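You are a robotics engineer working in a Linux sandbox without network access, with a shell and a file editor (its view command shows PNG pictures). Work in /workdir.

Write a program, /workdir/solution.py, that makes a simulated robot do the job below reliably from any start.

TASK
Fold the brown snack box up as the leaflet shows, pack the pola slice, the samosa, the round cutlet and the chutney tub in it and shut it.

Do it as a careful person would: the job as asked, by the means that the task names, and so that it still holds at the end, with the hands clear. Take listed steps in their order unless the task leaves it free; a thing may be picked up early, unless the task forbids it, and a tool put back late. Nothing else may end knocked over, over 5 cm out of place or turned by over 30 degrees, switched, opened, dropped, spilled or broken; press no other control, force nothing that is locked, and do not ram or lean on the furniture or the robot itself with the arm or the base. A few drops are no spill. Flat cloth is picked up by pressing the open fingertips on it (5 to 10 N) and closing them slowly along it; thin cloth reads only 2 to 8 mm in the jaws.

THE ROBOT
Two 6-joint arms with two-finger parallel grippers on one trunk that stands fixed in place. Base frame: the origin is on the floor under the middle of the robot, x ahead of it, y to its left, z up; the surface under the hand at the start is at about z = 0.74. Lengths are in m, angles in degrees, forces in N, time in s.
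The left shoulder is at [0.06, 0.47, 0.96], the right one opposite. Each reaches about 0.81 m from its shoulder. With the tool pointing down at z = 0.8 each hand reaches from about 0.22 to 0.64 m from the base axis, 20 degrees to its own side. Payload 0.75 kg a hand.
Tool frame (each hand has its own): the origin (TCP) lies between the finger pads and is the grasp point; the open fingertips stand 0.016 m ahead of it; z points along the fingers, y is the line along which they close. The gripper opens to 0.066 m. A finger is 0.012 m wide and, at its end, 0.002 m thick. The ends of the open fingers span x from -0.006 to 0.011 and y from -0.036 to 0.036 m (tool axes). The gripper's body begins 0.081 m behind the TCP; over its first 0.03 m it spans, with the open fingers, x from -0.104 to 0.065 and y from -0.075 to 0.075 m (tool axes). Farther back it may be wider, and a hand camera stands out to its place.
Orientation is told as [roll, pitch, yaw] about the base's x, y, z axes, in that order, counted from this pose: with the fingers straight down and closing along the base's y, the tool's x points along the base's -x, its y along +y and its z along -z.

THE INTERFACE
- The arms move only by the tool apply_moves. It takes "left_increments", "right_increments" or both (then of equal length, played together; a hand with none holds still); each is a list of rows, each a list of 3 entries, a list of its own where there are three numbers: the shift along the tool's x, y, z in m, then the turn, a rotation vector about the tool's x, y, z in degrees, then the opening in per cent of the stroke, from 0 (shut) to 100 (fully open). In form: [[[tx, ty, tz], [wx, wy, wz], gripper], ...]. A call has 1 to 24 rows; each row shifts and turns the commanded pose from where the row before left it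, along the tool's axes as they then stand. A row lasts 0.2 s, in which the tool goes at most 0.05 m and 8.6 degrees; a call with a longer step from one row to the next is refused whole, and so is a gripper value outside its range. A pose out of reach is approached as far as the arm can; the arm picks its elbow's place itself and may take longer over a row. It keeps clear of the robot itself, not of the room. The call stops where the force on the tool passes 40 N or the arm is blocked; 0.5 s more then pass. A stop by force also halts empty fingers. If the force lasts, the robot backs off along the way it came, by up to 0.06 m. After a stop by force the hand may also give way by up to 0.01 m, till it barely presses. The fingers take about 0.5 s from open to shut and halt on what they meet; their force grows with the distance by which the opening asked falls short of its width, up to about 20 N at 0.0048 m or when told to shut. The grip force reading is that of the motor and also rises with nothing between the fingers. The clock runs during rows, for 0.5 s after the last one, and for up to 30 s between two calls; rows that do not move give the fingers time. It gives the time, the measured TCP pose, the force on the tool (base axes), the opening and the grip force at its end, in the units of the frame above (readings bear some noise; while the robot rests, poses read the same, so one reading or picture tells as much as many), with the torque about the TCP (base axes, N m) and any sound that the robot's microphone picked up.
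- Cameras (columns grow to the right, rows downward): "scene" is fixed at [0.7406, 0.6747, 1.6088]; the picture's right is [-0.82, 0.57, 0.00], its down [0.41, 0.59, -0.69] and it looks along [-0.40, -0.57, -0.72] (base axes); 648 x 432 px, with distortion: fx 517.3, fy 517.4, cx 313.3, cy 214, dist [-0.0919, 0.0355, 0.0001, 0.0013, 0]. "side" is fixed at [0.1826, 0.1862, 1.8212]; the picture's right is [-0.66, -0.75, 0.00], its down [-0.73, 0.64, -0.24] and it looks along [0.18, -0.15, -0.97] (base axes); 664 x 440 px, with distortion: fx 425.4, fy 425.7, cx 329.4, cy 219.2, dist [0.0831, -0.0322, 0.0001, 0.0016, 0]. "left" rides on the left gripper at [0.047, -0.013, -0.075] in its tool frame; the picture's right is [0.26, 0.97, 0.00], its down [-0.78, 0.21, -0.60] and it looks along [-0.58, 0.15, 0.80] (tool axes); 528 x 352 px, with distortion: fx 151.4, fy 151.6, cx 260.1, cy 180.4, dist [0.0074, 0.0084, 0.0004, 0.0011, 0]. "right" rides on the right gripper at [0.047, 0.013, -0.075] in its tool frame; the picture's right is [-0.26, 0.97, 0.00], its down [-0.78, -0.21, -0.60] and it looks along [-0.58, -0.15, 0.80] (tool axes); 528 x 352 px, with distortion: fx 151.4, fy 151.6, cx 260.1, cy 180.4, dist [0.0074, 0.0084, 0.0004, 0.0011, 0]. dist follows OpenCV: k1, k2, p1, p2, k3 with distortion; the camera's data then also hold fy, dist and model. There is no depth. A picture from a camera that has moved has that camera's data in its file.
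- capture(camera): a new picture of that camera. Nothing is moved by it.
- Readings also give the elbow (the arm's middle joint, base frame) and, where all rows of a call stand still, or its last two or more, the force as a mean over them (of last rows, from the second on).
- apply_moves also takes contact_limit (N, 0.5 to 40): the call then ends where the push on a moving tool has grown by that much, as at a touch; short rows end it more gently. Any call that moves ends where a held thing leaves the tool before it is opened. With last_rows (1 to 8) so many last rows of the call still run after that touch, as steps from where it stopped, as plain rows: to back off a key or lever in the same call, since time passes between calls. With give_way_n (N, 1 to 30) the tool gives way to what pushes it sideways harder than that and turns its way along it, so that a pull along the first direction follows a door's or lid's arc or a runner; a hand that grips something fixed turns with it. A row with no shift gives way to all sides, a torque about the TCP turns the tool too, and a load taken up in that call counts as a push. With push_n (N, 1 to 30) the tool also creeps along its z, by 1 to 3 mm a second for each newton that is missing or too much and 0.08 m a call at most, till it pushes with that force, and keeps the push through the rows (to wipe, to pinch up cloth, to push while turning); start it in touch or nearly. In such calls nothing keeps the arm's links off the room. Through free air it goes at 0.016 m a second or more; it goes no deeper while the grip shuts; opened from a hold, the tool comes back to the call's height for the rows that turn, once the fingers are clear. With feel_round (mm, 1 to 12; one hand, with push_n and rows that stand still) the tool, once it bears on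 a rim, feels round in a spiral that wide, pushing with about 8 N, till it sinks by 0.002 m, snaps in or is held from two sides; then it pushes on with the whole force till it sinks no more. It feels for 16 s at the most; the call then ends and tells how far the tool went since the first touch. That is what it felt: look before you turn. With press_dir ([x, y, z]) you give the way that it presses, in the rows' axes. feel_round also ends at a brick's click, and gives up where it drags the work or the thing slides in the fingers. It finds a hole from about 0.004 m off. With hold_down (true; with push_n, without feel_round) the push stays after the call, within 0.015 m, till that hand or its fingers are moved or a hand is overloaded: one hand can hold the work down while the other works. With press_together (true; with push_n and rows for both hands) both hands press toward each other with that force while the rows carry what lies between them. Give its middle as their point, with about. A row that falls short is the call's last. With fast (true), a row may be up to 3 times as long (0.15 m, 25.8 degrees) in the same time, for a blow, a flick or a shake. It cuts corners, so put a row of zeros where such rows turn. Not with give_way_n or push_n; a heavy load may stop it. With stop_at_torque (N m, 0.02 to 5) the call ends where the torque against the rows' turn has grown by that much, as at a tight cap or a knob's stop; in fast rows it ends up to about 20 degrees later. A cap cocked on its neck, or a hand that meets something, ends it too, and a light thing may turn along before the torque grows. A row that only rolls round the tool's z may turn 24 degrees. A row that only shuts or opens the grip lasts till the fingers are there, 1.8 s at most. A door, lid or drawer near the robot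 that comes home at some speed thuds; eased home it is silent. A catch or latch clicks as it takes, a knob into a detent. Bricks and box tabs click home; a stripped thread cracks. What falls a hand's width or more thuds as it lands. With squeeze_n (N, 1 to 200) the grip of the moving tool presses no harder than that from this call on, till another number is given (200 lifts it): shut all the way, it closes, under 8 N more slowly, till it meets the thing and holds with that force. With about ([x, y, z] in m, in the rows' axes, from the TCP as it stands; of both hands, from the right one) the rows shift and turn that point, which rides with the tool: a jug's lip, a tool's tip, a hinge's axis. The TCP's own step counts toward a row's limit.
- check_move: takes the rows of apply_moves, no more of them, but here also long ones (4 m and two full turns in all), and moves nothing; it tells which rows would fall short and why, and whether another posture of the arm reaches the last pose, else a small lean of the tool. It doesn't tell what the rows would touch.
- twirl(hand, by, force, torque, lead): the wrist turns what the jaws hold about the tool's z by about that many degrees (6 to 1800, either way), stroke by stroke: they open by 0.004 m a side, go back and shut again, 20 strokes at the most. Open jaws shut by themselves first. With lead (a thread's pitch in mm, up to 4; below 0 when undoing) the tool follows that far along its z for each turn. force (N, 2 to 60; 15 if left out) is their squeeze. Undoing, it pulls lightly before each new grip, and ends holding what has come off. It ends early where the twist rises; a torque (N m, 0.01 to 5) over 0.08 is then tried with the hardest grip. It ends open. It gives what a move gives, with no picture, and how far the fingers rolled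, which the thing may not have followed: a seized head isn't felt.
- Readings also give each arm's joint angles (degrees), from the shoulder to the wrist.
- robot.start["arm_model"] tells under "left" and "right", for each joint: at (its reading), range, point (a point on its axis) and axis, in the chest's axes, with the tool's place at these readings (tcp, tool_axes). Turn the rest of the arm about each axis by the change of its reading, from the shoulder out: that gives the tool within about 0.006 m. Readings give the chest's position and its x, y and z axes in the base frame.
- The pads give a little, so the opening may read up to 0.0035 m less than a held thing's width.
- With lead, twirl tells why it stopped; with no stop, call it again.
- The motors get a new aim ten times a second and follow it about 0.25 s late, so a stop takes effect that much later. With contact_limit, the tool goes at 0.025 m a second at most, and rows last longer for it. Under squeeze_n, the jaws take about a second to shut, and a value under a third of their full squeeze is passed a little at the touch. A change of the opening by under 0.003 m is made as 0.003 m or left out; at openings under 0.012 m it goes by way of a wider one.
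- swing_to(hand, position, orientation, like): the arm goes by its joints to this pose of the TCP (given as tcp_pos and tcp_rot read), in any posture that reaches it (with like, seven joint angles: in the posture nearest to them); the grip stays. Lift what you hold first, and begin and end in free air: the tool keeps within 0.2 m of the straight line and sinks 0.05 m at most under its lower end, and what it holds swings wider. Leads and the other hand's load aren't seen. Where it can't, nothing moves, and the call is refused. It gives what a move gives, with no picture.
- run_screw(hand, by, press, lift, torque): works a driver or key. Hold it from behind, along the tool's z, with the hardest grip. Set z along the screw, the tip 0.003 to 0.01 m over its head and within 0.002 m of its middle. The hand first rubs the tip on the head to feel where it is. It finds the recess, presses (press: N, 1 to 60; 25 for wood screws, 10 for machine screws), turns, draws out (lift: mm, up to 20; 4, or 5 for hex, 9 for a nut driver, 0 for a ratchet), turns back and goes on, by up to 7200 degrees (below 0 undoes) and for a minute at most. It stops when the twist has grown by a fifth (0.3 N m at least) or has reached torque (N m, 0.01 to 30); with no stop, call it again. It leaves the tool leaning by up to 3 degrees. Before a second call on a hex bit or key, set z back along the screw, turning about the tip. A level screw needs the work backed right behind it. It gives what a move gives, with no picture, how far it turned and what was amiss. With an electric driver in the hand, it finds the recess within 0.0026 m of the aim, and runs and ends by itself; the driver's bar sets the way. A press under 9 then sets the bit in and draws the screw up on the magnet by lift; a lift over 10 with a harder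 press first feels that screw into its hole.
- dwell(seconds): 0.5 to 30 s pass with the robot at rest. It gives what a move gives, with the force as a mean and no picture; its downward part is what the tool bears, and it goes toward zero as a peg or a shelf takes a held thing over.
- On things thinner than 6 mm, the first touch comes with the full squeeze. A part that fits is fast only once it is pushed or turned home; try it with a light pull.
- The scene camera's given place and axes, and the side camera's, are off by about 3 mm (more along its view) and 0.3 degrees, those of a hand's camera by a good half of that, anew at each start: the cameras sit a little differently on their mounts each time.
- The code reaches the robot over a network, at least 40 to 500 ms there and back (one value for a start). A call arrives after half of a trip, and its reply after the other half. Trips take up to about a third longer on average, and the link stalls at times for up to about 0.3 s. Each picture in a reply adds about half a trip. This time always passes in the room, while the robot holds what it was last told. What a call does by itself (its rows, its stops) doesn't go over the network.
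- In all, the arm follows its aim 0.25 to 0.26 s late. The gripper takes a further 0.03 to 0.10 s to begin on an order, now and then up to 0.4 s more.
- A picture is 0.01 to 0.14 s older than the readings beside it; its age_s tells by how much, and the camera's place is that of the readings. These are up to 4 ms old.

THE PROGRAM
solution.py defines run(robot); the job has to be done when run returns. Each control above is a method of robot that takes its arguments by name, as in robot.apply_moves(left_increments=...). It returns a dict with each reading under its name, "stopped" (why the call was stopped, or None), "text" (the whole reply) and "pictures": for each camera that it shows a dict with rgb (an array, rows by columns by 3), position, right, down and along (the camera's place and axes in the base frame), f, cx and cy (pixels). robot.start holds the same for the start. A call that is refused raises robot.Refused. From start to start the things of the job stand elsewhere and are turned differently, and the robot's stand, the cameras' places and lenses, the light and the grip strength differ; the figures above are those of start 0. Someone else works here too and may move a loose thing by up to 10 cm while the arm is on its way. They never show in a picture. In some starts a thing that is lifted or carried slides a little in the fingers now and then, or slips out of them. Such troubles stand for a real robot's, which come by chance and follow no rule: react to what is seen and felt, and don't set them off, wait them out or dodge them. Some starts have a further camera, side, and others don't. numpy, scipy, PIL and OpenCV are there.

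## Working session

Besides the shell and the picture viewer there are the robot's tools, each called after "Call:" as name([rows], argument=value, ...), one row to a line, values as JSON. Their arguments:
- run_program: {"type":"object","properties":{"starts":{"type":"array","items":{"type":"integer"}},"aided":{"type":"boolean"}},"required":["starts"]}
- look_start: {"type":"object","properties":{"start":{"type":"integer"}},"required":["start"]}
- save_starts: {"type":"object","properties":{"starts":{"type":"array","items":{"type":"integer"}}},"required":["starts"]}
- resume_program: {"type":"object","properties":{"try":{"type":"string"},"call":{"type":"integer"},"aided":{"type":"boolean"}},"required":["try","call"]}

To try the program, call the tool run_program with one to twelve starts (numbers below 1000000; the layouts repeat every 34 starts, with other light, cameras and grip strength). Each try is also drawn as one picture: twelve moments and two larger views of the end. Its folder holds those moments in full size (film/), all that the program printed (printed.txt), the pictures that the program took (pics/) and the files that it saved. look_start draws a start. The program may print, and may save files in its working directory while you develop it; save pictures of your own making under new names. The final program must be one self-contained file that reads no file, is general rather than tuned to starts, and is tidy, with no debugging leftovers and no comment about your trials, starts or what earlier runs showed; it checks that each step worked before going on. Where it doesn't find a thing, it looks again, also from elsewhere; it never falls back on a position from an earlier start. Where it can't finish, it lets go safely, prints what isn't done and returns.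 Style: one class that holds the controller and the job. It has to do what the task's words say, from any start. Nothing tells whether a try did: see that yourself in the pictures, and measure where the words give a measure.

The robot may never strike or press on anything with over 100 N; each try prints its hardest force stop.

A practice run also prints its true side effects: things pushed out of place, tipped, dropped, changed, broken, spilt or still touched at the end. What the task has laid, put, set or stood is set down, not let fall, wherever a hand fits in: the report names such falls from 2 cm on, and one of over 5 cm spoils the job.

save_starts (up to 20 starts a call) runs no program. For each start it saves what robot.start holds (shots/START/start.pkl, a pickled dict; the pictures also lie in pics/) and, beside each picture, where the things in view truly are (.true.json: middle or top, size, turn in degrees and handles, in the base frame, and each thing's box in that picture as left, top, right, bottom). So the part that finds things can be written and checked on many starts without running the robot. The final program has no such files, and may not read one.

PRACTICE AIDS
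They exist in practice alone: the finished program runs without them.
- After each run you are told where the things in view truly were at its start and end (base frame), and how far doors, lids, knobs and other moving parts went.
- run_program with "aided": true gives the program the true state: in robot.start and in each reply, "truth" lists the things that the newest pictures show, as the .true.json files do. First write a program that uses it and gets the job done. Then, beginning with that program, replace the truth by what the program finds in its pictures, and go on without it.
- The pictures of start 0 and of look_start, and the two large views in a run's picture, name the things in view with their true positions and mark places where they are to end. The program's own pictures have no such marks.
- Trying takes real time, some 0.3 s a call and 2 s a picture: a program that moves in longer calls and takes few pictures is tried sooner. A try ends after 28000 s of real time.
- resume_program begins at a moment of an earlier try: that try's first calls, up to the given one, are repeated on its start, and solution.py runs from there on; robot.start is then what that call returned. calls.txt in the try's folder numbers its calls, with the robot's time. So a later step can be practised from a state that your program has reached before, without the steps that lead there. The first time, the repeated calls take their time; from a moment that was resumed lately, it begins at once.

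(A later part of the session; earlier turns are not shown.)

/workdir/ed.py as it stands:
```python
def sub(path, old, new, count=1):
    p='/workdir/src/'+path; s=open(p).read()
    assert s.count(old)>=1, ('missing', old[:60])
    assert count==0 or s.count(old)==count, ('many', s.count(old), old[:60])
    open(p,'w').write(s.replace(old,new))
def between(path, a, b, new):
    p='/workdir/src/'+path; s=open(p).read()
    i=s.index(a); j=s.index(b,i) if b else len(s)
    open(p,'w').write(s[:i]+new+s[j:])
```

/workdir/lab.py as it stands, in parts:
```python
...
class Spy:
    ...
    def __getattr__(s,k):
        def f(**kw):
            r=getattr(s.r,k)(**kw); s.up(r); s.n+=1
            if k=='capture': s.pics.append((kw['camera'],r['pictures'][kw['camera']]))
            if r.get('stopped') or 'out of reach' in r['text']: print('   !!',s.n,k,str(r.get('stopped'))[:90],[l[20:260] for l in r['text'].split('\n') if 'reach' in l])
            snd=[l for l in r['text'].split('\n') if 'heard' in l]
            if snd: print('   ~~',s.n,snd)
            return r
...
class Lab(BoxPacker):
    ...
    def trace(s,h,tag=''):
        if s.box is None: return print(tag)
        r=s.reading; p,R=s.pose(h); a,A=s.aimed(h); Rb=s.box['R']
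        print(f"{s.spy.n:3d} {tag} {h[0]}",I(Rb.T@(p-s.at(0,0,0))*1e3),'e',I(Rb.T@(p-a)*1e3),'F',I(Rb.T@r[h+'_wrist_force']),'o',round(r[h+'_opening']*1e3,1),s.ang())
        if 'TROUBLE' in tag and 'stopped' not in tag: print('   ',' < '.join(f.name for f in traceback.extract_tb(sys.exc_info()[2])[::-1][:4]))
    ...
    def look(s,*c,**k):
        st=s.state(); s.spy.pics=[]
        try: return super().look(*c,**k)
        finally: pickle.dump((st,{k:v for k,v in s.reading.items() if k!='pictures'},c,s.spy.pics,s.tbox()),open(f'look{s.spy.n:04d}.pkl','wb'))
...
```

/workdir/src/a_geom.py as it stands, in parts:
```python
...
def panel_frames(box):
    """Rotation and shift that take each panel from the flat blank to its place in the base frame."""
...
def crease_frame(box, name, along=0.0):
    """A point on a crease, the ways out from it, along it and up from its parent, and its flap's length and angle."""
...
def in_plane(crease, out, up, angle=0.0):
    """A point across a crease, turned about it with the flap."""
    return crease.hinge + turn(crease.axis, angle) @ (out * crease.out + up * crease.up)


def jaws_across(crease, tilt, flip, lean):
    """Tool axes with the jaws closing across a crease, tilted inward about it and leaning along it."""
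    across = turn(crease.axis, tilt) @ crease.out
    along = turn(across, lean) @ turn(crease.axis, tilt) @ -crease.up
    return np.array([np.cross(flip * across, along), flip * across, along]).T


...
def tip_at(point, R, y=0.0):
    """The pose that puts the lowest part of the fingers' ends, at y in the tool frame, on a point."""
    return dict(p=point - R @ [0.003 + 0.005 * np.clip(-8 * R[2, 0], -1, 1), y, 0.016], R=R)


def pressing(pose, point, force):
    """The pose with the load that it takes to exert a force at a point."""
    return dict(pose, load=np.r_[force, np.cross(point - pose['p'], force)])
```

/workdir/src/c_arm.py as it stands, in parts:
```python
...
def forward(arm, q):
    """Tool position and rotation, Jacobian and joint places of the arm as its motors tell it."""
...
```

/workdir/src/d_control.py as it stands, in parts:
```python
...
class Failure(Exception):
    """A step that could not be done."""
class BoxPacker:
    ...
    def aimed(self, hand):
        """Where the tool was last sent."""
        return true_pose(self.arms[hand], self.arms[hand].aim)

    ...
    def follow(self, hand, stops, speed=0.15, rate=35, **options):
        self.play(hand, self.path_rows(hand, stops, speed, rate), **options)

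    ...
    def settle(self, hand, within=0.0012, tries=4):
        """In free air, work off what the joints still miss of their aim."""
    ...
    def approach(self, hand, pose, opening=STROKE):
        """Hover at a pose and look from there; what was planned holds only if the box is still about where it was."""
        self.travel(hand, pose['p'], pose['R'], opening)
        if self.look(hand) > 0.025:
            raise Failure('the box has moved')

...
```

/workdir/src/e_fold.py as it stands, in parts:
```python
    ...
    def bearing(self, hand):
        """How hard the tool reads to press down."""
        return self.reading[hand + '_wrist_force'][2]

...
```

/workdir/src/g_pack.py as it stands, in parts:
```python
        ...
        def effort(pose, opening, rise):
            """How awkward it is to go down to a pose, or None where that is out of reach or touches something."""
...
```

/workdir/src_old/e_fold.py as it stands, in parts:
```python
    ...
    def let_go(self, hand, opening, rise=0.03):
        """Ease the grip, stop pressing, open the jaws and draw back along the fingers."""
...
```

```bash
cd /workdir; cat src/f_lid.py src/g_pack.py; cat src/a_geom.py | head -150; cat ob.sh o.sh
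```

```text
    # ------------------------------------------------------------ back wall and lid

    def raise_lid(self, goal=94):
        """Take the near wing by its faces and pull the back wall and the lid up with it."""
        def grip(back, flip, lean, height=0.02, pull=0.0):
            box = dict(self.box, back=back, lid=0)
            point = in_plane(crease_frame(box, 'near wing', -0.01), 0.003, height)
            R = turn(box['R'][:, 0], 0.55 * back + lean) @ jaws_across(
                crease_frame(dict(box, back=0), 'near wing'), 0, flip, 0)
            return pressing(tip_at(point, R), point, pull * panel_frames(box)['lid'][0][:, 1])

        hand, way = 'left', np.linspace(self.box['back'], goal, 13)
        style = self.style(hand, lambda *style: [grip(way[0], *style, 0.065)] + [grip(back, *style) for back in way[::4]],
                           (0, 8, -8))
        if style is None:
            raise Failure('the lid is out of reach')
        self.approach(hand, grip(way[0], *style, 0.065), 0.05)
        self.unsure['back'] = [dict(back=back, lid=-2) for back in np.arange(0, 60, 1.5)]
        self.follow(hand, [grip(way[0], *style, 0.05), grip(way[0], *style), dict(opening=0, rows=7)], speed=0.08, squeeze_n=7)
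        self.trace(hand, f'grip {style}')
        self.follow(hand, [grip(back, *style, pull=1.0) for back in way[1:]] + [dict(rows=14)], speed=0.08)
        self.trace(hand, 'raised')
        self.follow(hand, [grip(back, *style) for back in np.linspace(goal, 42, 7)[1:]], speed=0.08)
        self.let_go(hand, 0.05, 0.055)
        self.trace(hand, 'off')
        self.lift_off('right')
        self.look(hand, 'scene')

    def stop_box(self, hand, name, look):
        """Stand the fingers on the table against the front or back wall, so that the box cannot slide."""
        def pose(flip, lean, off=0.0, up=0.0, force=0.0):
            crease = crease_frame(self.box, name)
            R = turn(crease.axis, -28) @ jaws_across(crease_frame(self.box, 'near side'), lean, flip, 0)
            point = in_plane(crease, 0.0105 + off, up - CARD / 2)
            return pressing(tip_at(point, R), point, -force * Z)

        style = self.style(hand, lambda *style: [pose(*style, 0.015, 0.07), pose(*style)], (0,))
        if style is None:
            raise Failure(f'the {name} wall is out of reach')
        if look:
            self.approach(hand, pose(*style, 0.015, 0.07), 0.06)
        else:
            self.travel(hand, pose(*style, 0.015, 0.07)['p'], pose(*style)['R'], 0.06)
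        self.follow(hand, [pose(*style, 0.012, 0.02)], speed=0.08)
        self.follow(hand, [pose(*style, 0, 0.005)], speed=0.04)
        self.settle(hand)
        self.follow(hand, [pose(*style), dict(pose(*style, force=12), rows=3)], speed=0.04)
        self.trace(hand, 'stop')

    def push_lid(self, goal=68):
        """Push the lid over from behind with the left hand, while the right one keeps the box from sliding."""
        def pose(back, lid, flip, lean, off=0.0, force=0.0):
            R, t = panel_frames(dict(self.box, back=back, lid=lid))['lid']
            tool = turn(self.box['R'][:, 0], -25) @ jaws_across(crease_frame(self.box, 'near side'), lean, flip, 0)
            end = t + R @ [0, 0.345, -CARD / 2]
            behind = np.clip((105 - back - lid) / 40, 0, 1)
            point = ((1 - behind) * (t + R @ [0, 0.25, -CARD / 2 - 0.003])
                     + behind * (end + 0.03 * tool[:, 2] + 0.014 * np.cross(self.box['R'][:, 0], tool[:, 2])))
            point = point + off * self.box['R'][:, 1]
            return pressing(dict(p=point - tool @ [0.003, 0, 0.016], R=tool), point, force * R[:, 2])

        if self.box['lid'] < 40:
            self.stop_box('right', 'front', True)
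        back, lid = self.box['back'], self.box['lid']
        rising = ([(angle, lid) for angle in np.linspace(back, 90, 7)]
                  + [(90, angle) for angle in np.linspace(lid, max(lid, 28), 5)[1:]])
        sinking = [(90, angle) for angle in np.linspace(rising[-1][1], goal, 7)[1:]]
        style = self.style('left', lambda *style: [pose(back, lid, *style, 0.025)]
                           + [pose(*fold, *style) for fold in (rising + sinking)[1::3]], (0,))
        if style is None:
            raise Failure('the lid is out of reach')
        start = pose(back, lid, *style, 0.025)
        self.travel('left', start['p'], start['R'], 0.06)
        self.unsure['back'] = LID_FOLDS
        self.follow('left', [pose(*fold, *style, force=1) for fold in rising], speed=0.06)
        self.trace('left', 'risen')
        if self.arms['right'].load.any():
            self.lift_off('right')
            self.follow('right', [dict(p=self.aimed('right')[0] - 0.1 * self.box['R'][:, 1])])
        self.follow('left', [pose(*fold, *style, force=1) for fold in sinking], speed=0.06)
        self.trace('left', 'pushed')
        self.box.update(back=90, lid=goal - 4)

    def tuck_in(self):
        """Take the lid over from the left hand, curl its tuck in behind the front wall and press it shut."""
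        def astride(total, tuck, flip, lean, off=0.0, push=0.0):
            """One fingertip on the lid near its end and the other on the tuck's outer face."""
            frames = panel_frames(dict(self.box, back=85.5, lid=total - 85.5, tuck=tuck))
            (R, t), (R_tuck, t_tuck), crease = frames['lid'], frames['tuck'], crease_frame(self.box, 'front')
            inner = t + R @ [0, 0.316, -CARD / 2 - off]
            outer = t_tuck + R_tuck @ [0, np.interp(total, [163, 170], [0.368, 0.362]), -CARD / 2 - off]
            span = outer - inner
            tool = jaws_across(crease, np.degrees(np.arctan2(span[2], span @ crease.out)), flip, lean)
            return dict(pressing(tip_at((inner + outer) / 2, tool), outer, 0.7 * (off == 0) * R[:, 2] - push * R[:, 1]),
                        opening=np.linalg.norm(span))

        def press(total, tilt, force, flip, lean):
            R, t = panel_frames(dict(self.box, back=86.5, lid=total - 86.5))['lid']
            point, tool = t + R @ [0, 0.316, -CARD / 2], jaws_across(crease_frame(self.box, 'front'), tilt, flip, lean)
            return dict(pressing(tip_at(point, tool, -flip * 0.027), point, -force * Z), opening=0.054, rows=3)

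        hand, total, tuck = 'right', self.box['back'] + self.box['lid'], self.box['tuck']
        style = self.style(hand, lambda *style: [astride(total, tuck, *style, 0.02), astride(161, 103, *style),
                                                 astride(171, 100, *style), press(180, 0, 0, *style)])
        if style is None:
            raise Failure('the tuck is out of reach')
        over = astride(total, tuck, *style, 0.03)
        self.unsure = {}
        self.may_be('lid', 50, 77, 1.5)
        self.approach(hand, dict(over, p=over['p'] + 0.03 * crease_frame(self.box, 'front').out))
        total, tuck = self.box['back'] + self.box['lid'], self.box['tuck']
        self.unsure['back'] = LID_FOLDS
        self.follow(hand, [astride(total, tuck, *style, 0.012)], speed=0.06)
        self.settle(hand)
        self.follow(hand, [astride(angle, tuck, *style) for angle in np.linspace(total, 158, 4)], speed=0.04)
        self.trace(hand, 'astride')
        p, R = self.aimed('left')
        self.follow('left', [dict(p=p - 0.03 * R[:, 2], load=np.zeros(6)),
                             dict(p=p - 0.03 * R[:, 2] + 0.1 * self.box['R'][:, 1])])
        self.stop_box('left', 'back', False)
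        self.follow(hand, [astride(158 + 3 * t, tuck + t * (104 - tuck), *style, push=3 * t)
                           for t in np.linspace(0, 1, 7)[1:]] + [dict(rows=2)], speed=0.03, rate=20)
        self.trace(hand, 'tuck')
        for total in (165, 168, 171):
            self.follow(hand, [astride(total, 104 - 0.5 * (total - 161), *style, push=3)], speed=0.03)
            self.trace(hand, f'down {total}')
        for stop in ((172, -25, 1), (174, -10, 2), (178, 0, 3), (181, 0, 4)):
            self.follow(hand, [press(*stop, *style)], speed=0.03)
            self.trace(hand, f'press {stop}')
        self.follow(hand, [dict(rows=10)])
        self.lift_off('left')
        self.lift_off(hand)
        self.box.update(back=87, lid=93, tuck=87)

    # ------------------------------------------------------------ packing

    def spot_food(self, name, views, low, high, step=0.002):
        """The clearest sight of a food between two corners, on whatever it lies, or None."""
        view, seen = max(((view, match_food(view, name, low, high, BOARD, step)) for view in views),
                         key=lambda pair: pair[1].score)
        if seen.score < 0.55:
            return None
        around = np.c_[seen.p[:2] + _ring(0.04), np.full(24, BOARD)]
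        pixels = project(view, around)[0][None]
        white = (sample(view['warm'], pixels, 1.0) < 0.3) & (sample(view['light'], pixels) > 4.4)
        inside = abs((seen.p - self.box['p']) @ self.box['R'])[:2].max() < 0.095
        if inside or white.mean() < 0.15:
            seen = match_food(view, name, seen.p - 0.015, seen.p + 0.015, TABLE + CARD * inside, step)
        seen.inside = inside
        return seen

    def find_food(self, name, hint=None):
        """Find a food with the fixed cameras or by looking over the table, and then from close by."""
        hand, low, high = 'right', (0.2, -0.55), (0.78, 0.3)
        for point in (hint, None, (0.35, -0.2), (0.55, -0.2), self.box['p'], (0.4, -0.4), (0.6, -0.35), (0.3, -0.05)):
            if point is not None:
                self.view_from(hand, np.r_[point[:2], TABLE], 0.1 if point is hint else 0.17)
            if point is hint:
                seen = hint is not None and self.spot_food(name, [self.view(hand)], hint - 0.05, hint + 0.05)
            else:
                views = [self.view(camera) for camera in (hand, *self.fixed)[point is None:]]
                seen = self.spot_food(name, views, low, high)
                if seen:
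                    self.view_from(hand, seen.p, 0.1)
                    seen = self.spot_food(name, [self.view(hand)], seen.p - 0.05, seen.p + 0.05)
            if seen:
                return seen
        raise Failure(f'the {name} is not to be seen')

    def in_box(self, points):
        """Points of the table's plane in the box's frame."""
        return (points - self.box['p'][:2]) @ self.box['R'][:2, :2]

    def plan_carry(self, name, seen):
        """The easiest grip on a food with which it can also be set down in a free part of the box."""
        arm, food = self.arms['right'], FOODS[name]
        card = card_points(self.box)
        card = card[card[:, 2] > TABLE + 0.012]
        packed = [self.box['p'][:2] + outline @ self.box['R'][:2, :2].T for outline in self.packed.values()]
        around = np.concatenate([card] + [np.c_[outline, np.full(len(outline), TABLE + z)]
                                          for outline in packed for z in (0.01, 0.025)])
        spots = [spot for spot in (self.at(x, y, CARD) for x, y in SPOTS)
                 if all(gap(outline, [spot]) > 0.025 for outline in packed)]
        options = sorted(((lean, tilt) for lean in (0, 12, -12, 22, -22, 30, -30, 37, -37, 43, -43)
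                          for tilt in (0, 8, -8, 15, -15, 22, -22)), key=lambda way: abs(way[0]) + 4 * abs(way[1]))

        def grip(p, yaw, way, middle, lean, tilt):
            R = turn(Z, yaw + way - 90) @ turn(X, tilt) @ turn(Y, lean) @ DOWN
            point = p + turn(Z, yaw) @ middle + (0.011 + 0.012 * np.sin(np.radians(abs(tilt)))) * Z
            return dict(p=point - R @ [0.003, 0, 0.009], R=R)

        def effort(pose, opening, rise):
            """How awkward it is to go down to a pose, or None where that is out of reach or touches something."""
            if np.linalg.norm(pose['p'] - 0.19 * pose['R'][:, 2] - arm.points[1]) > 0.68:
                return None
            if any(hand_gap(pose, opening, around - up * Z) < 0.005 for up in (0, 0.015, 0.03)):
                return None
            joints = track(arm, [pose, dict(pose, p=pose['p'] + rise * Z)], 14)
            return None if joints is None else abs(np.degrees(joints[0, 5])) / 6 - min(np.degrees(joints[0, 2]), 60)

        @functools.cache
        def picks(lean, tilt):
            found = [(cost, way + flip, middle, width) for way, middle, width in food.grips for flip in (0, 180)
                     if (cost := effort(grip(seen.p, seen.yaw, way + flip, middle, lean, tilt), width + 0.014, 0.04)) is not None]
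            return sorted(found, key=lambda pick: pick[0])[:2]

        for spot in spots:
            for lean, tilt in options:
                for _, way, middle, width in picks(lean, tilt):
                    places = []
                    for yaw in range(0, 360, 15):
                        local = food_outline(name, np.zeros(3), yaw - yaw_of(self.box['R']))
                        p = spot - self.box['R'] @ np.r_[(local.max(0) + local.min(0)) / 2, 0]
                        outline, pose = food_outline(name, p, yaw), grip(p, yaw, way, middle, lean, tilt / 2)
                        if (abs(self.in_box(outline)).max() < 0.083 and all(gap(other, outline) > 0.005 for other in packed)
                                and (cost := effort(pose, width + 0.012, 0.06)) is not None):
                            places.append((cost, yaw, pose))
                    if places:
                        return (grip(seen.p, seen.yaw, way, middle, lean, tilt),
                                min(places, key=lambda place: place[:2])[2], width)
        raise Failure(f'the {name} cannot be reached')

    def set_down(self, pose):
        """Lower a held food until it rests, let it go and draw the fingers out."""
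        hand = 'right'
        self.follow(hand, [dict(pose, p=pose['p'] + 0.05 * Z)], speed=0.08)
        self.settle(hand)
        self.follow(hand, [dict(p=pose['p'] + 0.015 * Z)], speed=0.08)
        self.follow(hand, [dict(p=pose['p'] - 0.0015 * Z), dict(rows=2)], speed=0.03)
        self.trace(hand, 'set')
        self.follow(hand, [dict(opening=max(self.reading[hand + '_opening'], 0.03) + 0.011, rows=5)], squeeze_n=200)
        self.arms[hand].laden = False
        p, R = self.aimed(hand)
        self.follow(hand, [dict(p=p - 0.03 * R[:, 2]), dict(p=p - 0.03 * R[:, 2] + 0.045 * Z)], speed=0.07)

    def carry(self, name, seen):
        """Take a food gently to its place in the box and set it down; returns that place."""
        hand, period = 'right', FOODS[name].period
        pick, place, width = self.plan_carry(name, seen)
        self.travel(hand, pick['p'] + 0.04 * Z, pick['R'], STROKE)
        self.settle(hand)
        again = self.spot_food(name, [self.view(hand)], seen.p - 0.012, seen.p + 0.012, 0.001)
        self.trace(hand, f'again {again and (again.p - seen.p, again.yaw - seen.yaw, again.score)}')
        if not again or abs((again.yaw - seen.yaw + period / 2) % period - period / 2) > 15:
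            raise Failure(f'the {name} has moved')
        pick['p'] = pick['p'] + again.p - seen.p
        self.follow(hand, [dict(p=pick['p'] + 0.026 * Z, opening=min(STROKE, width + (0.014 if seen.inside else 0.024)))],
                    speed=0.06)
        self.settle(hand)
        self.follow(hand, [pick], speed=0.05)
        self.follow(hand, [dict(opening=0, rows=9)], squeeze_n=4)
        self.trace(hand, 'grip')

        def check_grip():
            if self.reading[hand + '_opening'] < 0.55 * width:
                raise Failure(f'the {name} is not in the fingers')

        check_grip()
        self.arms[hand].laden, planned = True, self.box
        try:
            self.follow(hand, [dict(p=pick['p'] + 0.012 * Z), dict(rows=3)], speed=0.04)
            check_grip()
            self.travel(hand, place['p'] + 0.06 * Z, place['R'], None, place['p'][2] + 0.06 - TABLE, True)
            check_grip()
            self.look(hand)
            swivel = self.box['R'] @ planned['R'].T
            place = dict(p=self.box['p'] + swivel @ (place['p'] - planned['p']), R=swivel @ place['R'])
            if track(self.arms[hand], [dict(place, p=place['p'] + 0.05 * Z), place], 10) is None:
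                raise Failure('the box has moved')
        except Failure:
            self.follow(hand, [dict(opening=0, rows=3)], squeeze_n=4)
            if self.reading[hand + '_opening'] > 0.55 * width:
                self.travel(hand, pick['p'] + 0.05 * Z, pick['R'], None, 0.085, True)
                self.set_down(pick)
            raise
        self.set_down(place)
        return place['p']

    def pack(self, name):
        """Bring a food into the box, and see that it lies there."""
        self.place_box('packing')
        seen = self.find_food(name)
        self.trace('right', f'seen {name} {seen}')
        if not (seen.inside and abs(self.in_box(food_outline(name, seen.p, seen.yaw))).max() < 0.088):
            seen = self.find_food(name, self.carry(name, seen))
            self.trace('right', f'seen {name} {seen}')
        outline = self.in_box(food_outline(name, seen.p, seen.yaw))
        if abs(outline).max() > 0.094:
            raise Failure(f'the {name} is not in the box')
        self.packed[name] = outline

import functools
from types import SimpleNamespace

import cv2
import numpy as np
from scipy.spatial import ConvexHull
from scipy.spatial.transform import Rotation

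X, Y, Z = np.eye(3)
TABLE = 0.74            # height of the table top
CARD = 0.003            # thickness of the card
STROKE = 0.066          # widest opening of a gripper
DOWN = np.diag([-1.0, 1.0, -1.0])


# ---------------------------------------------------------------- geometry

def unit(v):
    v = np.asarray(v, float)
    return v / np.maximum(np.linalg.norm(v, axis=-1, keepdims=True), 1e-12)


def spin(vector):
    """Rotation matrix of a rotation vector in radians."""
    return Rotation.from_rotvec(vector).as_matrix()


def turn(axis, degrees):
    return spin(unit(axis) * np.radians(degrees))


def rotvec(matrix):
    return Rotation.from_matrix(matrix).as_rotvec()


def from_rpy(angles):
    return Rotation.from_euler('xyz', angles, degrees=True).as_matrix() @ DOWN


def _panels():
    """The blank's panels: parent, a point of the crease, the way out from it, outline (flat, mm)."""
    def mirrored(half):
        return half + [(-x, y) for x, y in reversed(half)]

    table = {
        'base': (None, (0, 0), (0, 1), mirrored([(96.5, -101.5), (96.5, 101.5)])),
        'front': ('base', (0, -101.5), (0, -1), mirrored([(96.5, -149.5), (96.5, -101.5)])),
        'top': ('front', (0, -149.5), (0, -1), mirrored([(93.5, -156), (93.5, -149.5)])),
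        'inner': ('top', (0, -156), (0, -1), mirrored([(90.5, -202.5), (93.5, -156)])),
        'back': ('base', (0, 101.5), (0, 1), mirrored([(96.5, 101.5), (96.5, 149.5)])),
        'lid': ('back', (0, 149.5), (0, 1), mirrored([(92, 149.5), (92, 343.5)])),
        'tuck': ('lid', (0, 343.5), (0, 1), mirrored([(85.5, 343.5), (75.5, 383.5)])),
    }
    for s, tag in ((-1, 'near'), (1, 'far')):
        for name, parent, crease, out, outline in (
                ('side', 'base', (96.5, 0), (1, 0), [(96.5, -98.5), (144, -98.5), (144, 98.5), (96.5, 98.5)]),
                ('front ear', tag + ' side', (120, -98.5), (0, -1),
                 [(99.5, -157.5), (133, -157.5), (142, -137), (142, -98.5), (99.5, -98.5)]),
                ('back ear', tag + ' side', (120, 98.5), (0, 1),
                 [(99.5, 98.5), (142, 98.5), (142, 135), (132, 154.5), (99.5, 154.5)]),
                ('wing', 'lid', (92, 250), (1, 0),
                 [(92, 156.5), (101, 159.5), (110, 167), (121, 181), (131.5, 200), (131.5, 320.5), (92, 336.5)])):
            points = [(s * x, y) for x, y in outline][::s]
            table[f'{tag} {name}'] = (parent, (s * crease[0], crease[1]), (s * out[0], out[1]), points)

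    def lift(points):
        points = np.array(points, float)
        return np.concatenate([points, np.zeros(points.shape[:-1] + (1,))], -1)

    return {name: dict(parent=parent, crease=lift(crease) / 1000, out=lift(out), axis=np.cross(lift(out), Z),
                       outline=lift(outline) / 1000)
            for name, (parent, crease, out, outline) in table.items()}


PANELS = _panels()
NAMES = list(PANELS)
CREASES = NAMES[1:]
BOX_SIZE = 6 + len(CREASES)


def _chain(name):
    return [] if name == 'base' else _chain(PANELS[name]['parent']) + [name]


MOVED_BY = np.array([[crease in _chain(name) for crease in CREASES] for name in NAMES])


def panel_frames(box):
    """Rotation and shift that take each panel from the flat blank to its place in the base frame."""
    frames = {'base': (box['R'], box['p'])}
    for name in CREASES:
        panel = PANELS[name]
        R, t = frames[panel['parent']]
        fold = turn(panel['axis'], box[name])
        frames[name] = (R @ fold, t + R @ (panel['crease'] - fold @ panel['crease']))
    return frames


def flat_box(x, y, yaw):
    return dict({name: 0.0 for name in CREASES}, p=np.array([x, y, TABLE + CARD / 2]), R=turn(Z, yaw))


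def moved_box(box, change):
    moved = dict(box, p=box['p'] + change[:3], R=spin(change[3:6]) @ box['R'])
    moved.update({name: box[name] + np.degrees(angle) for name, angle in zip(CREASES, change[6:])})
    return moved


def yaw_of(R):
    return np.degrees(np.arctan2(R[1, 0], R[0, 0]))


def _rim_samples(step=0.006):
    """Points along all panel edges and slots: panel, place, outward normal, panel joined there (or -1)."""
    rows = []

    def along(index, a, b, joined):
        length = np.linalg.norm(b - a)
        count = max(1, int(length / step))
        for t in (np.arange(count) + 0.5) / count:
            point = a + t * (b - a)
            normal = np.cross(unit(b - a), Z)
            rows.append((index, point, normal, joined(point + 0.001 * normal)))

    def neighbour(point):
        for index, name in enumerate(NAMES):
            if cv2.pointPolygonTest(PANELS[name]['outline'][:, :2].astype('f') * 1000,
                                    tuple(point[:2] * 1000), False) > 0:
                return index
        return -1

    for index, name in enumerate(NAMES):
        outline = PANELS[name]['outline']
        for a, b in zip(outline, np.roll(outline, -1, 0)):
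            along(index, a, b, neighbour)
    for s in (-1, 1):
        slot = np.array([[-18, -2.2, 0], [-18, 2.2, 0], [18, 2.2, 0], [18, -2.2, 0]]) / 1000 + [s * 0.053, -0.095, 0]
        for a, b in zip(slot, np.roll(slot, -1, 0)):
            along(0, a, b, lambda point: -2)
    index, point, normal, joined = (np.array(column) for column in zip(*rows))
    tab = (index == NAMES.index('inner')) & (normal[:, 1] < -0.9) & (abs(abs(point[:, 0]) - 0.0525) < 0.017)
    point[tab, 1] -= 0.003
    return index, point, normal, joined


RIM_PANEL, RIM_POINT, RIM_NORMAL, RIM_JOINED = _rim_samples()


def card_points(box):
    """Points along the edges of all panels and half way in from them, in the base frame."""
#!/bin/bash
# usage: ob.sh N [keep-regex] [from] [max lines]
for r in $(ls -d runs/* | tail -$1); do echo "#### $r"; sed -n "/${3:-.}/,\$p" $r/out.txt | grep -E "==|TROUBLE|BADFIT|!!|~~|GAVE|DONE|dump|Error|${2:-zzz}" | cut -c1-150 | head -${4:-60}; tail -3 $r/printed.txt; done
#!/bin/bash
r=$(ls -d runs/* | tail -1); cat $r/out.txt | cut -c1-${1:-330}
```

```bash
cd /workdir; ./o.sh 170 | head -40; sed -n 150,236p src/a_geom.py; cat src/c_arm.py
```

```text
316 FIT 81 0.82 d 0,1 -0.2 
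319 roll 50 r 4,-176,67 e 1,-1,0 F -4,-3,1 o 50.0 inner=15
320 roll 50 r 2,-161,74 e -1,-1,0 F -3,-5,2 o 49.8 front=46 top=46 inner=16
321 roll 50 r 2,-146,75 e -1,0,-1 F -3,-4,2 o 49.8 front=55 top=50 inner=17
322 roll 50 r 1,-131,75 e -2,0,-1 F -3,-6,2 o 49.8 front=63 top=54 inner=19
323 roll 50 r 1,-119,69 e -2,-1,-3 F -3,-5,2 o 49.8 front=70 top=62 inner=22
324 roll 50 r 0,-108,62 e -3,-3,-4 F -3,-5,5 o 50.1 front=79 top=66 inner=23 nfe=92 ffe=97
325 roll 53 r 1,-98,54 e -2,-2,-3 F -3,-3,6 o 53.3 front=90 inner=28 ns=86 fs=86 nfe=106 ffe=112
326 roll 49 r 1,-94,55 e -2,-1,0 F -5,-5,14 o 48.6 front=91 inner=30 ns=87 fs=88 nfe=107 ffe=114
327 roll 43 r 0,-93,53 e -3,-2,0 F -5,-5,13 o 44.0 top=73 inner=32 ns=90 fs=92 nfe=104 ffe=111
328 roll 36 r 0,-90,54 e -3,-1,4 F -8,-13,16 o 37.0 front=89 top=72 inner=38 nfe=100 ffe=108
329 roll 31 r 0,-87,54 e -3,0,6 F -7,-13,15 o 34.6 front=91 top=61 inner=56 ns=86 nfe=95 ffe=107
330 roll 28 r 1,-89,53 e -2,0,9 F -9,-14,16 o 30.8 top=55 inner=67 ffe=104
   !! 331 apply_moves stopped in row 2 (right hand): the held thing left the tool; the commanded pose is now the []
    """Points along the edges of all panels and half way in from them, in the base frame."""
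    points = []
    for name, (R, t) in panel_frames(box).items():
        rim = RIM_POINT[RIM_PANEL == NAMES.index(name)]
        points.append(np.r_[rim, (rim[::2] + rim.mean(0)) / 2] @ R.T + t)
    return np.concatenate(points)


FINGER = np.array([(x, y, z) for xs, ys, z in (((-2, 8), (0, 2), 16), ((-15, 25), (5, 26), -40),
                                               ((-17, 31), (6, 29), -55), ((-10, 24), (7, 29), -66))
                   for x in xs for y in ys]) / 1000


def finger_points(side, opening):
    """Corners of one finger in the tool frame."""
    return (FINGER + [0, opening / 2, 0]) * [1, side, 1]


HAND = np.array([(x, y, z) for z in (-0.081, -0.111)
                 for x, y in ((-0.104, -0.03), (-0.104, 0.03), (0.065, -0.04), (0.065, 0.04),
                              (-0.02, -0.075), (-0.02, 0.075), (0.03, -0.075), (0.03, 0.075))])
FINGER_FACES = ConvexHull(FINGER).equations
HAND_FACES = ConvexHull(np.r_[HAND, HAND * [0.7, 1, 1] - 0.06 * Z]).equations


def hand_gap(pose, opening, points):
    """About how far the nearest of these points is from the fingers and the gripper's body."""
    local = (points - pose['p']) @ pose['R']
    folded = np.c_[local[:, 0], abs(local[:, 1]) - opening / 2, local[:, 2]]
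    return min((where @ faces[:, :3].T + faces[:, 3]).max(1).min()
               for where, faces in ((folded, FINGER_FACES), (local, HAND_FACES)))


def crease_frame(box, name, along=0.0):
    """A point on a crease, the ways out from it, along it and up from its parent, and its flap's length and angle."""
    panel = PANELS[name]
    R, t = panel_frames(box)[panel['parent']]
    return SimpleNamespace(hinge=t + R @ (panel['crease'] + along * panel['axis']), out=R @ panel['out'],
                           axis=R @ panel['axis'], up=R[:, 2], angle=box[name],
                           length=((panel['outline'] - panel['crease']) @ panel['out']).max())


def in_plane(crease, out, up, angle=0.0):
    """A point across a crease, turned about it with the flap."""
    return crease.hinge + turn(crease.axis, angle) @ (out * crease.out + up * crease.up)


def jaws_across(crease, tilt, flip, lean):
    """Tool axes with the jaws closing across a crease, tilted inward about it and leaning along it."""
    across = turn(crease.axis, tilt) @ crease.out
    along = turn(across, lean) @ turn(crease.axis, tilt) @ -crease.up
    return np.array([np.cross(flip * across, along), flip * across, along]).T


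def curl_plan(length, angle, most, goal):
    """How far inside a crease one fingertip stands, and the flap's angle, tool's tilt and opening that curl it."""
    def edge(fold):
        return (length - 0.5j * CARD) * np.exp(1j * np.radians(fold))

    inset = min(STROKE - 0.005 - edge(angle).real, 0.045)
    foot = -inset + 0.5j * CARD
    overlap, way = (edge(angle) - foot).imag + 0.002, []
    for fold in np.linspace(angle, goal, 2 + int((goal - angle) / 6)):
        span = edge(fold) - foot
        tilt = np.degrees(np.angle(span) - np.arcsin(min(overlap / abs(span), 1)))
        tilt = min(most, max(tilt, np.interp(fold, [min(angle, 55), 110], [-2, most])))
        jaw = np.exp(1j * np.radians(tilt))
        width = (span / jaw).real - 0.09 * (span / jaw).imag
        if fold - tilt > 85:
            face = np.exp(1j * np.radians(fold - 90))
            width = (CARD / 2 - (foot / face).real) / (jaw / face).real
            if way and ((span / jaw).real < 0.005 or abs(foot + width * jaw) < 0.012):
                break
        way.append((fold, tilt, width))
    return inset, np.array(way)


def tip_at(point, R, y=0.0):
    """The pose that puts the lowest part of the fingers' ends, at y in the tool frame, on a point."""
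    return dict(p=point - R @ [0.003 + 0.005 * np.clip(-8 * R[2, 0], -1, 1), y, 0.016], R=R)


def pressing(pose, point, force):
    """The pose with the load that it takes to exert a force at a point."""
    return dict(pose, load=np.r_[force, np.cross(point - pose['p'], force)])


# ---------------------------------------------------------------- arms

HANDS = ('left', 'right')
JOINTS = [0, 1, 3, 4, 5, 6]
STIFFNESS = np.array([60.0, 280, 220, 42, 100, 10])             # N m per radian
LAG = np.radians([0.22, 0.72, 0.45, 0.2, 0.2, 0.36])            # by which friction keeps a joint behind
PLATFORM = (0.195, 0.88)                                        # front edge and top of the robot's stand
ARM_DOUBT = np.r_[[0.02, 0.02, 0.02, 0.04, 0.04, 0.04], [0.004] * 3, [0.012] * 3, [0.0018] * 3, [0.003] * 3]


def make_arm(start, hand):
    """An arm's model, and its state: what was commanded, aimed at and read."""
    model, chest = start['arm_model'][hand], np.array(start['chest position'])
    u, _, v = np.linalg.svd(np.array(model['tool_axes']).T)
    position, R = np.array(start[hand + '_tcp_pos']), from_rpy(start[hand + '_tcp_rot'])
    camera, axes = camera_pose(start['pictures'][hand])
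    return SimpleNamespace(
        at=np.radians(model['at'])[JOINTS], limits=np.radians(model['range'])[JOINTS],
        points=np.array(model['point'])[JOINTS] + chest, axes=unit(np.array(model['axis'])[JOINTS]),
        tcp=np.array(model['tcp']) + chest, R=u @ v, mount=(R.T @ (camera - position), axes @ R),
        error=np.zeros(len(ARM_DOUBT)), command=(position, R), q=np.radians(start[hand + '_joint angles'])[JOINTS],
        aim=None, adrift=True, heading=np.zeros(6), trim=np.zeros(6), load=np.zeros(6), opening=STROKE,
        laden=False)


def forward(arm, q):
    """Tool position and rotation, Jacobian and joint places of the arm as its motors tell it."""
    R, t, axes, points = np.eye(3), np.zeros(3), [], []
    for axis, point, step in zip(arm.axes, arm.points, spin(arm.axes * (q - arm.at)[:, None])):
        axes.append(R @ axis)
        points.append(R @ point + t)
        R, t = R @ step, t + R @ (point - step @ point)
    p, axes, points = R @ arm.tcp + t, np.array(axes), np.array(points)
    return p, R @ arm.R, np.vstack([np.cross(axes, p - points).T, axes.T]), points


def inverse(arm, p, R, q):
    """Joint angles near q for a pose as the motors tell it, and by how much they miss it."""
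    for _ in range(40):
        here, facing, J, _ = forward(arm, q)
        miss = np.r_[p - here, 0.2 * rotvec(R @ facing.T)]
        if np.linalg.norm(miss) < 2e-5:
            break
        J[3:] *= 0.2
        step = J.T @ np.linalg.solve(J @ J.T + 1e-5 * np.eye(6), miss)
        q = np.clip(q + step * min(1, 0.4 / abs(step).max()), *arm.limits.T)
    return q, np.linalg.norm(miss)


def true_pose(arm, q):
    """Where the tool really is at these joint readings."""
    p, R, _, _ = forward(arm, q + arm.error[:6])
    lean = spin(arm.error[9:12])
    return arm.points[1] + arm.error[6:9] + lean @ (p - arm.points[1]), lean @ R


def joints_for(arm, p, R, q):
    """The joint readings near q at which the tool really is at this pose, and by how much they miss it."""
    lean = spin(arm.error[9:12])
    q, miss = inverse(arm, arm.points[1] + lean.T @ (p - arm.points[1] - arm.error[6:9]), lean.T @ R, q + arm.error[:6])
    return q - arm.error[:6], miss


def allowed(arm, q, p, R, bend):
    """Whether the joints are in range, elbow and wrist are bent, and the hand is clear of stand and table."""
    margin = np.degrees(np.minimum(q - arm.limits[:, 0], arm.limits[:, 1] - q))
    hand = p + HAND @ R.T
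    return (margin.min() > 5 and np.degrees(q[2]) > bend and abs(q[3]) < 2 and np.degrees(q[4]) > 9
            and hand[:, 2].min() > TABLE + 0.02 and not ((hand[:, 0] < PLATFORM[0]) & (hand[:, 2] < PLATFORM[1])).any())


def posture(arm, p, R, bend=22):
    """Joint readings for a pose with the elbow up, or None where it is out of reach or meets the robot."""
    wrist = p - 0.2 * R[:, 2] - arm.points[1]
    seed = np.array([arm.axes[0, 2] * np.arctan2(wrist[1], wrist[0]), 0.5, 1.2, 0, 1.5, 0])
    _, facing, J, _ = forward(arm, seed)
    seed[5] = np.arctan2(np.cross(facing[:, 1], R[:, 1]) @ J[3:, 5], facing[:, 1] @ R[:, 1])
    q, miss = joints_for(arm, p, R, seed)
    return q if miss < 0.001 and allowed(arm, q, p, R, bend) else None


def track(arm, poses, bend=22):
    """Joint readings along straight lines through poses, or None where the arm cannot follow them."""
    joints = [posture(arm, poses[0]['p'], poses[0]['R'], bend)]
    if joints[0] is None:
        return None
    for first, second in zip(poses, poses[1:]):
        shift, twist = second['p'] - first['p'], rotvec(second['R'] @ first['R'].T)
        count = int(max(np.linalg.norm(shift) / 0.05, np.linalg.norm(twist) / 0.16)) + 1
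        for t in np.arange(1, count + 1) / count:
            p, R = first['p'] + t * shift, spin(t * twist) @ first['R']
            q, miss = joints_for(arm, p, R, joints[-1])
            if miss > 0.001 or abs(q - joints[-1]).max() > 0.7 or not allowed(arm, q, p, R, bend):
                return None
            joints.append(q)
    return np.array(joints)


def give(arm, q, load):
    """How far the joints yield to their own weight and to a force and torque that the tool exerts."""
    _, R, J, points = forward(arm, q)
    centres = np.array([(points[1] + points[2]) / 2, (points[2] + points[3]) / 2, points[4],
                        points[4] + R @ [-0.02, 0, 0.11]])
    weights = np.outer([0.45, 0.4, 0.25, 0.42], -9.8 * Z)
    sag = [np.cross(centres[first:] - points[j], weights[first:]).sum(0) @ J[3:, j]
           for j, first in enumerate((0, 0, 1, 2, 3, 3))]
    return (sag - J.T @ load) / STIFFNESS


def cross_matrix(v):
    return np.cross(np.eye(3), v)
```

```bash
cd /workdir; ls runs/090*; tail -3 runs/090*/calls.txt | cut -c1-900; cat runs/090*/printed.txt | tail -5 | cut -c1-400; grep -h "held thing" runs/*/out.txt | cut -c1-60 | sed 's/[0-9]\+//' | sort | uniq -c | head; grep -l "held thing" runs/*/out.txt
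```

```text
calls.txt
film
film.png
fit0316_0.jpg
look0316.pkl
out.txt
pics
printed.txt
solution.py
329 597.3 s apply_moves
330 598.9 s apply_moves
331 600.4 s apply_moves
    ~~~~~~~~~~~~^^
  File "ALL", line 1437, in roll_front
  File "ALL", line 843, in follow
  File "ALL", line 815, in play
lab.Failure: the right arm was stopped
      1    !!  apply_moves stopped in row 1 (left hand): the held 
      1    !!  apply_moves stopped in row 2 (right hand): the hel
      1    !!  apply_moves stopped in row 3 (right hand): the hel
      1    !!  apply_moves stopped in row 5 (left hand): the held 
      1    !!  apply_moves stopped in row 8 (left hand): the held
runs/018_start3/out.txt
runs/033_start3/out.txt
runs/064_start21/out.txt
runs/067_start21/out.txt
runs/090_start17/out.txt
```

```bash
cd /workdir; cat > /tmp/e.py <<'EOF'
from ed import *
between('e_fold.py', "    def roll_front(self):", None, '''    def keep_on(self, hand, stop, **options):
        """Go to a stop while the other hand presses, also if the card slips in the jaws, which ends both hands' effort."""
        other = OTHER[hand]
        held = dict(zip('pR', self.aimed(other)), load=self.arms[other].load, rows=2)
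        try:
            self.follow(hand, [stop], 0.05, **options)
        except Failure:
            if 'left the tool' not in str(self.reading['stopped']):
                raise
            self.follow(other, [held])
            self.keep_on(hand, stop, **options)

    def roll_front(self):
        """Push the front wall up and its flange over the ears with one finger, pinch both and click them home."""
        def rolled(wall, total, flip, lean, force=0.0, off=0.0, spread=1.0):
            """The inner fingertip on the flange, folded this far from the wall, and the outer one behind the wall."""
            crease = crease_frame(self.box, 'front')
            top = np.interp(total, [55, 115, 180], [42, 72, 79])
            R, t = panel_frames(dict(self.box, front=wall, top=top, inner=total - top))['inner']
            inner = t + R @ [0, -0.17 - 0.018 * spread, -CARD / 2 - off]
            span = in_plane(crease, min(0.036, (inner - crease.hinge)[2]), -CARD / 2, wall) - inner
            tilt = np.interp(spread, [0, 1], [np.interp(wall, [35, 85], [-27, -40]),
                                              np.degrees(np.arctan2(span[2], span @ crease.out))])
            opening = np.interp(spread, [0, 1], [0.03, np.linalg.norm(span)])
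            pose = tip_at(inner, jaws_across(crease, tilt, flip, lean), -flip * opening / 2)
            lever = np.interp(total, [125, 150], [0.036, 0.045])
            prop = spread * max(0, 0.28 - np.cross(inner - crease.hinge, force * R[:, 2]) @ crease.axis) / lever
            load = (pressing(pose, inner, force * R[:, 2])['load']
                    + pressing(pose, in_plane(crease, 0, lever), -prop * crease.out)['load'])
            return dict(pose, load=load, opening=opening - 0.0002 * force * spread, rows=2)

        def way(*style):
            wall, bent = self.box['front'], self.box['top'] + self.box['inner']
            first = rolled(wall, bent, *style, 0, 0.012, 0)
            return ([dict(first, p=first['p'] + 0.055 * Z), first]
                    + [rolled(wall + t * (88 - wall), bent + 10 * t, *style, 6 * t, 0, 0) for t in np.linspace(0, 1, 7)]
                    + [rolled(89, bent + 10, *style, force, 0, spread) for force, spread in ((3, 0.5), (1, 1))]
                    + [rolled(89, total, *style, min(9, 0.2 * (total - bent))) for total in np.linspace(bent + 10, 178, 12)[1:]])

        hand = 'right'
        style = self.style(hand, way)
        if style is None:
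            raise Failure('the front wall is out of reach')
        self.approach(hand, way(*style)[0], 0.03)
        stops, clicks = way(*style), self.clicks
        self.unsure['front'] = [dict(front=wall, top=44, inner=inner) for wall in range(20, 90, 4)
                                for inner in range(12, 81, 8)] + [LOCKED]
        self.follow(hand, stops[1:2], speed=0.08)
        self.settle(hand)
        for stop in stops[2:]:
            self.keep_on(hand, stop)
            self.trace(hand, f'roll {stop["opening"] * 1000:.0f}')
        self.keep_on(hand, dict(stops[-1], opening=0, rows=6), squeeze_n=14)
        self.trace(hand, f'shut {style}')
        for force in (12, 20, 27, 33, 39):
            if self.clicks > clicks or self.bearing(hand) > 30 or self.reading[hand + '_opening'] > 0.014:
                break
            self.keep_on(hand, dict(stops[-1], opening=0, load=np.r_[-force * Z, 0, 0, 0], rows=4))
            self.trace(hand, f'drag {force}')
        self.keep_on(hand, dict(load=np.zeros(6), rows=2))
        self.let_go(hand, 0.03 if self.clicks > clicks else STROKE, 0.075)
        self.trace(hand, 'off')
        if self.clicks > clicks:
            self.box.update(LOCKED)
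        self.look(hand)
''')
EOF
python3 /tmp/e.py; sed -i "s/str(r.get('stopped'))\[:90\]/str(r.get('stopped'))[:(260 if 'held' in str(r.get('stopped')) else 90)]/" lab.py; tail -3 src/e_fold.py
```

```text
        if self.clicks > clicks:
            self.box.update(LOCKED)
        self.look(hand)
```

Call:
resume_program(try="runs/089_start17", call=313, aided=true)

```text
start 17: the program ran to its end; ended at 621 s after 38 calls; force stops 0; side effects: snack box is still touched; picture: runs/091_start17/film.png
truly, at the start (base frame, m): brown snack box middle [0.393, 0.122, 0.741], turned 32.0 degrees; pola slice middle [0.539, -0.193, 0.761], turned -101.0 degrees; brown snack box inside top [0.392, 0.124, 0.743], turned 32.0 degrees; samosa middle [0.458, -0.177, 0.759], turned -101.0 degrees; round cutlet middle [0.375, -0.16, 0.759], turned 79.0 degrees; chutney tub middle [0.294, -0.144, 0.761], turned -101.0 degrees; small white board middle [0.416, -0.169, 0.745], turned -101.0 degrees; brown snack box left front ear middle [0.358, -0.05, 0.741], turned to -0.0 degrees (shut 90.0, open 0.0); brown snack box left side middle [0.291, 0.058, 0.741], turned to 0.0 degrees (shut 90.0, open 0.0); brown snack box back wall middle [0.327, 0.229, 0.741], turned to -0.0 degrees (shut 90.0, open 0.0); brown snack box left back ear middle [0.225, 0.165, 0.741], turned to 0.0 degrees (shut 90.0, open 0.0); brown snack box inner wall middle [0.488, -0.031, 0.741], turned to 0.0 degrees (shut 90.0, open 0.0); brown snack box wall top middle [0.474, -0.008, 0.741], turned to -0.0 degrees (shut 90.0, open 0.0); brown snack box front wall middle [0.46, 0.015, 0.741], turned to -0.0 degrees (shut 90.0, open 0.0); brown snack box right side middle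 [0.496, 0.186, 0.741], turned to 0.0 degrees (shut 90.0, open 0.0); brown snack box right back ear middle [0.429, 0.292, 0.741], turned to 0.0 degrees (shut 90.0, open 0.0)
truly, at the end (base frame, m): brown snack box middle [0.375, 0.097, 0.741], turned 1.0 degrees; pola slice middle [0.539, -0.193, 0.761], turned -101.0 degrees; brown snack box inside top [0.375, 0.099, 0.743], turned 1.0 degrees; samosa middle [0.458, -0.177, 0.759], turned -101.0 degrees; round cutlet middle [0.375, -0.16, 0.759], turned 79.0 degrees; chutney tub middle [0.294, -0.144, 0.761], turned -101.0 degrees; brown snack box inner wall middle [0.376, -0.013, 0.798], turned to 47.1 degrees (shut 90.0, open 0.0); brown snack box back wall middle [0.373, 0.223, 0.742], turned to 0.2 degrees (shut 90.0, open 0.0); brown snack box wall top middle [0.376, -0.034, 0.783], turned to 50.5 degrees (shut 90.0, open 0.0); brown snack box left back ear middle [0.3, 0.194, 0.769], turned to 90.6 degrees (shut 90.0, open 0.0); brown snack box right back ear middle [0.447, 0.196, 0.769], turned to 90.5 degrees (shut 90.0, open 0.0); brown snack box front wall middle [0.376, -0.02, 0.76], turned to 51.6 degrees (shut 90.0, open 0.0); brown snack box right side middle [0.475, 0.099, 0.765], turned to 80.7 degrees (shut 90.0, open 0.0); brown snack box left side middle [0.275, 0.096, 0.765], turned to 82.1 degrees (shut 90.0, open 0.0); brown snack box right front ear middle [0.448, -0.001, 0.77], turned to 88.0 degrees (shut 90.0, open 0.0); brown snack box lid middle [0.371, 0.343, 0.742], turned to -0.2 degrees (shut 90.0, open 0.0)
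truly, parts that move: brown snack box left front ear turns from 90 (shut) to 0 (open) degrees: -0 at the start, -0 to 106.6 on the way, 87.9 at the end; brown snack box left side turns from 90 (shut) to 0 (open) degrees: 0 at the start, 0 to 89.1 on the way, 82.1 at the end; brown snack box back wall turns from 90 (shut) to 0 (open) degrees: -0 at the start, -0 to 0.2 on the way, 0.2 at the end; brown snack box left back ear turns from 90 (shut) to 0 (open) degrees: 0 at the start, 0 to 90.7 on the way, 90.6 at the end; brown snack box inner wall turns from 90 (shut) to 0 (open) degrees: 0 at the start, 0 to 85 on the way, 47.1 at the end; brown snack box wall top turns from 90 (shut) to 0 (open) degrees: -0 at the start, -0 to 88.6 on the way, 50.5 at the end; brown snack box front wall turns from 90 (shut) to 0 (open) degrees: -0 at the start, -0 to 92.2 on the way, 51.6 at the end; brown snack box right side turns from 90 (shut) to 0 (open) degrees: 0 at the start, 0 to 89.1 on the way, 80.7 at the end
```

```bash
cd /workdir; ./o.sh 270 | head -50; tail -3 $(ls -d runs/* | tail -1)/printed.txt
```

```text
316 FIT 73 0.89 d -1,1 -0.2 
322 roll 30 r 1,-168,54 e -2,-1,0 F -3,-5,1 o 30.0 front=36 inner=14
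323 roll 30 r 1,-157,60 e -2,0,0 F -1,-2,-1 o 30.0 front=47
324 roll 30 r 1,-148,64 e -2,1,0 F -3,-5,2 o 29.8 front=57 top=46
325 roll 30 r 1,-136,67 e -2,3,0 F 0,-3,2 o 29.8 front=66 top=47 inner=16
326 roll 30 r 0,-127,66 e -3,1,-2 F -2,-5,4 o 30.0 front=72 top=53 inner=17
327 roll 30 r 0,-119,63 e -3,0,-3 F -1,-5,4 o 30.0 front=80 top=55
328 roll 30 r 0,-109,60 e -3,-1,-3 F -1,-5,5 o 30.1 front=89 inner=19 nfe=95 ffe=99
329 roll 34 r -1,-102,60 e -4,-2,-4 F -4,-11,4 o 33.7 front=92 top=51 nfe=107 ffe=105
330 roll 46 r -1,-97,62 e -4,-1,-3 F -4,-13,1 o 46.6 top=49 nfe=101 ffe=100
331 roll 44 r 0,-95,61 e -3,-1,-2 F -3,-7,4 o 43.8 inner=28 fs=82
332 roll 42 r 0,-93,60 e -3,-2,-1 F -4,-8,7 o 40.7 inner=38 nfe=100
333 roll 39 r 1,-91,61 e -2,-2,2 F -5,-7,12 o 40.7 top=50 inner=42 fs=83
334 roll 37 r 0,-89,60 e -3,-2,3 F -6,-7,14 o 37.1 front=91 top=45 inner=58 ns=84 nfe=99 ffe=98
335 roll 35 r 0,-89,48 e -3,-4,-6 F -3,-7,4 o 34.2 front=89 top=70 ns=87 fs=87 nfe=92 ffe=92
336 roll 32 r 0,-89,47 e -3,-3,-2 F -2,-3,5 o 31.4 front=91 top=73 inner=59 nfe=94 ffe=94
337 roll 28 r 0,-91,44 e -3,-3,-1 F 1,1,6 o 26.6 top=78 inner=64 ns=88 fs=88
   !! 338 apply_moves stopped in row 2 (right hand): the held thing left the tool; the commanded pose is now the measured one []
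340 roll 24 r 2,-92,42 e -1,-2,1 F -5,-8,3 o 23.8 top=83 nfe=92 ffe=92
   !! 341 apply_moves stopped in row 2 (right hand): the held thing left the tool; the commanded pose is now the measured one []
343 roll 19 r 5,-94,42 e 2,-1,4 F 2,2,4 o 17.9 top=89 inner=70 ns=89 fs=89 T=375,97,1
344 roll 14 r 5,-95,42 e 2,0,6 F 1,2,-4 o 16.1 front=89 top=87 inner=75 nfe=91 ffe=91
345 roll 9 r 5,-96,42 e 2,2,7 F 4,6,-3 o 14.4 top=81 inner=84
346 shut (-1, 0) r 5,-96,42 e 2,2,7 F 2,3,-6 o 14.6 
348 off r 5,-96,120 e 2,3,10 F 1,0,-3 o 65.9 front=52 top=50 inner=47 ns=82 fs=81 nfe=88 ffe=88
351 FIT 288 0.80 d -2,0 -0.1 front=51/52 inner=53/47!
dump 351 step 4 real 28s
```

```bash
cd /workdir; cat > /tmp/e.py <<'EOF'
from ed import *
sub('e_fold.py', """        held = dict(zip('pR', self.aimed(other)), load=self.arms[other].load, rows=2)
        try:""", """        held = dict(zip('pR', self.aimed(other)), load=self.arms[other].load, rows=2)
        before = [forward(arm, arm.q)[:2] for arm in self.arms.values()]
        try:""")
sub('e_fold.py', """            self.follow(other, [held])
""", """            for arm, command in zip(self.arms.values(), before):
                arm.command = command
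            self.follow(other, [held])
""")
sub('e_fold.py', """opening=opening - 0.0002 * force * spread, rows=2)""", """opening=(opening - 0.0002 * force * spread) * (total < 122), rows=2,
                        squeeze=np.interp(total, [122, 178], [8, 16]) if total > 122 else 20)""")
sub('e_fold.py', """            self.keep_on(hand, stop)
""", """            self.keep_on(hand, stop, squeeze_n=stop['squeeze'])
""")
sub('e_fold.py', """dict(stops[-1], opening=0, rows=6), squeeze_n=14)""", """dict(stops[-1], rows=4), squeeze_n=200)""")
sub('e_fold.py', """dict(stops[-1], opening=0, load=""", """dict(stops[-1], load=""")
sub('e_fold.py', """self.reading[hand + '_opening'] > 0.014:""", """self.reading[hand + '_opening'] > 0.016:""")
EOF
python3 /tmp/e.py
```

```text
(no output)
```

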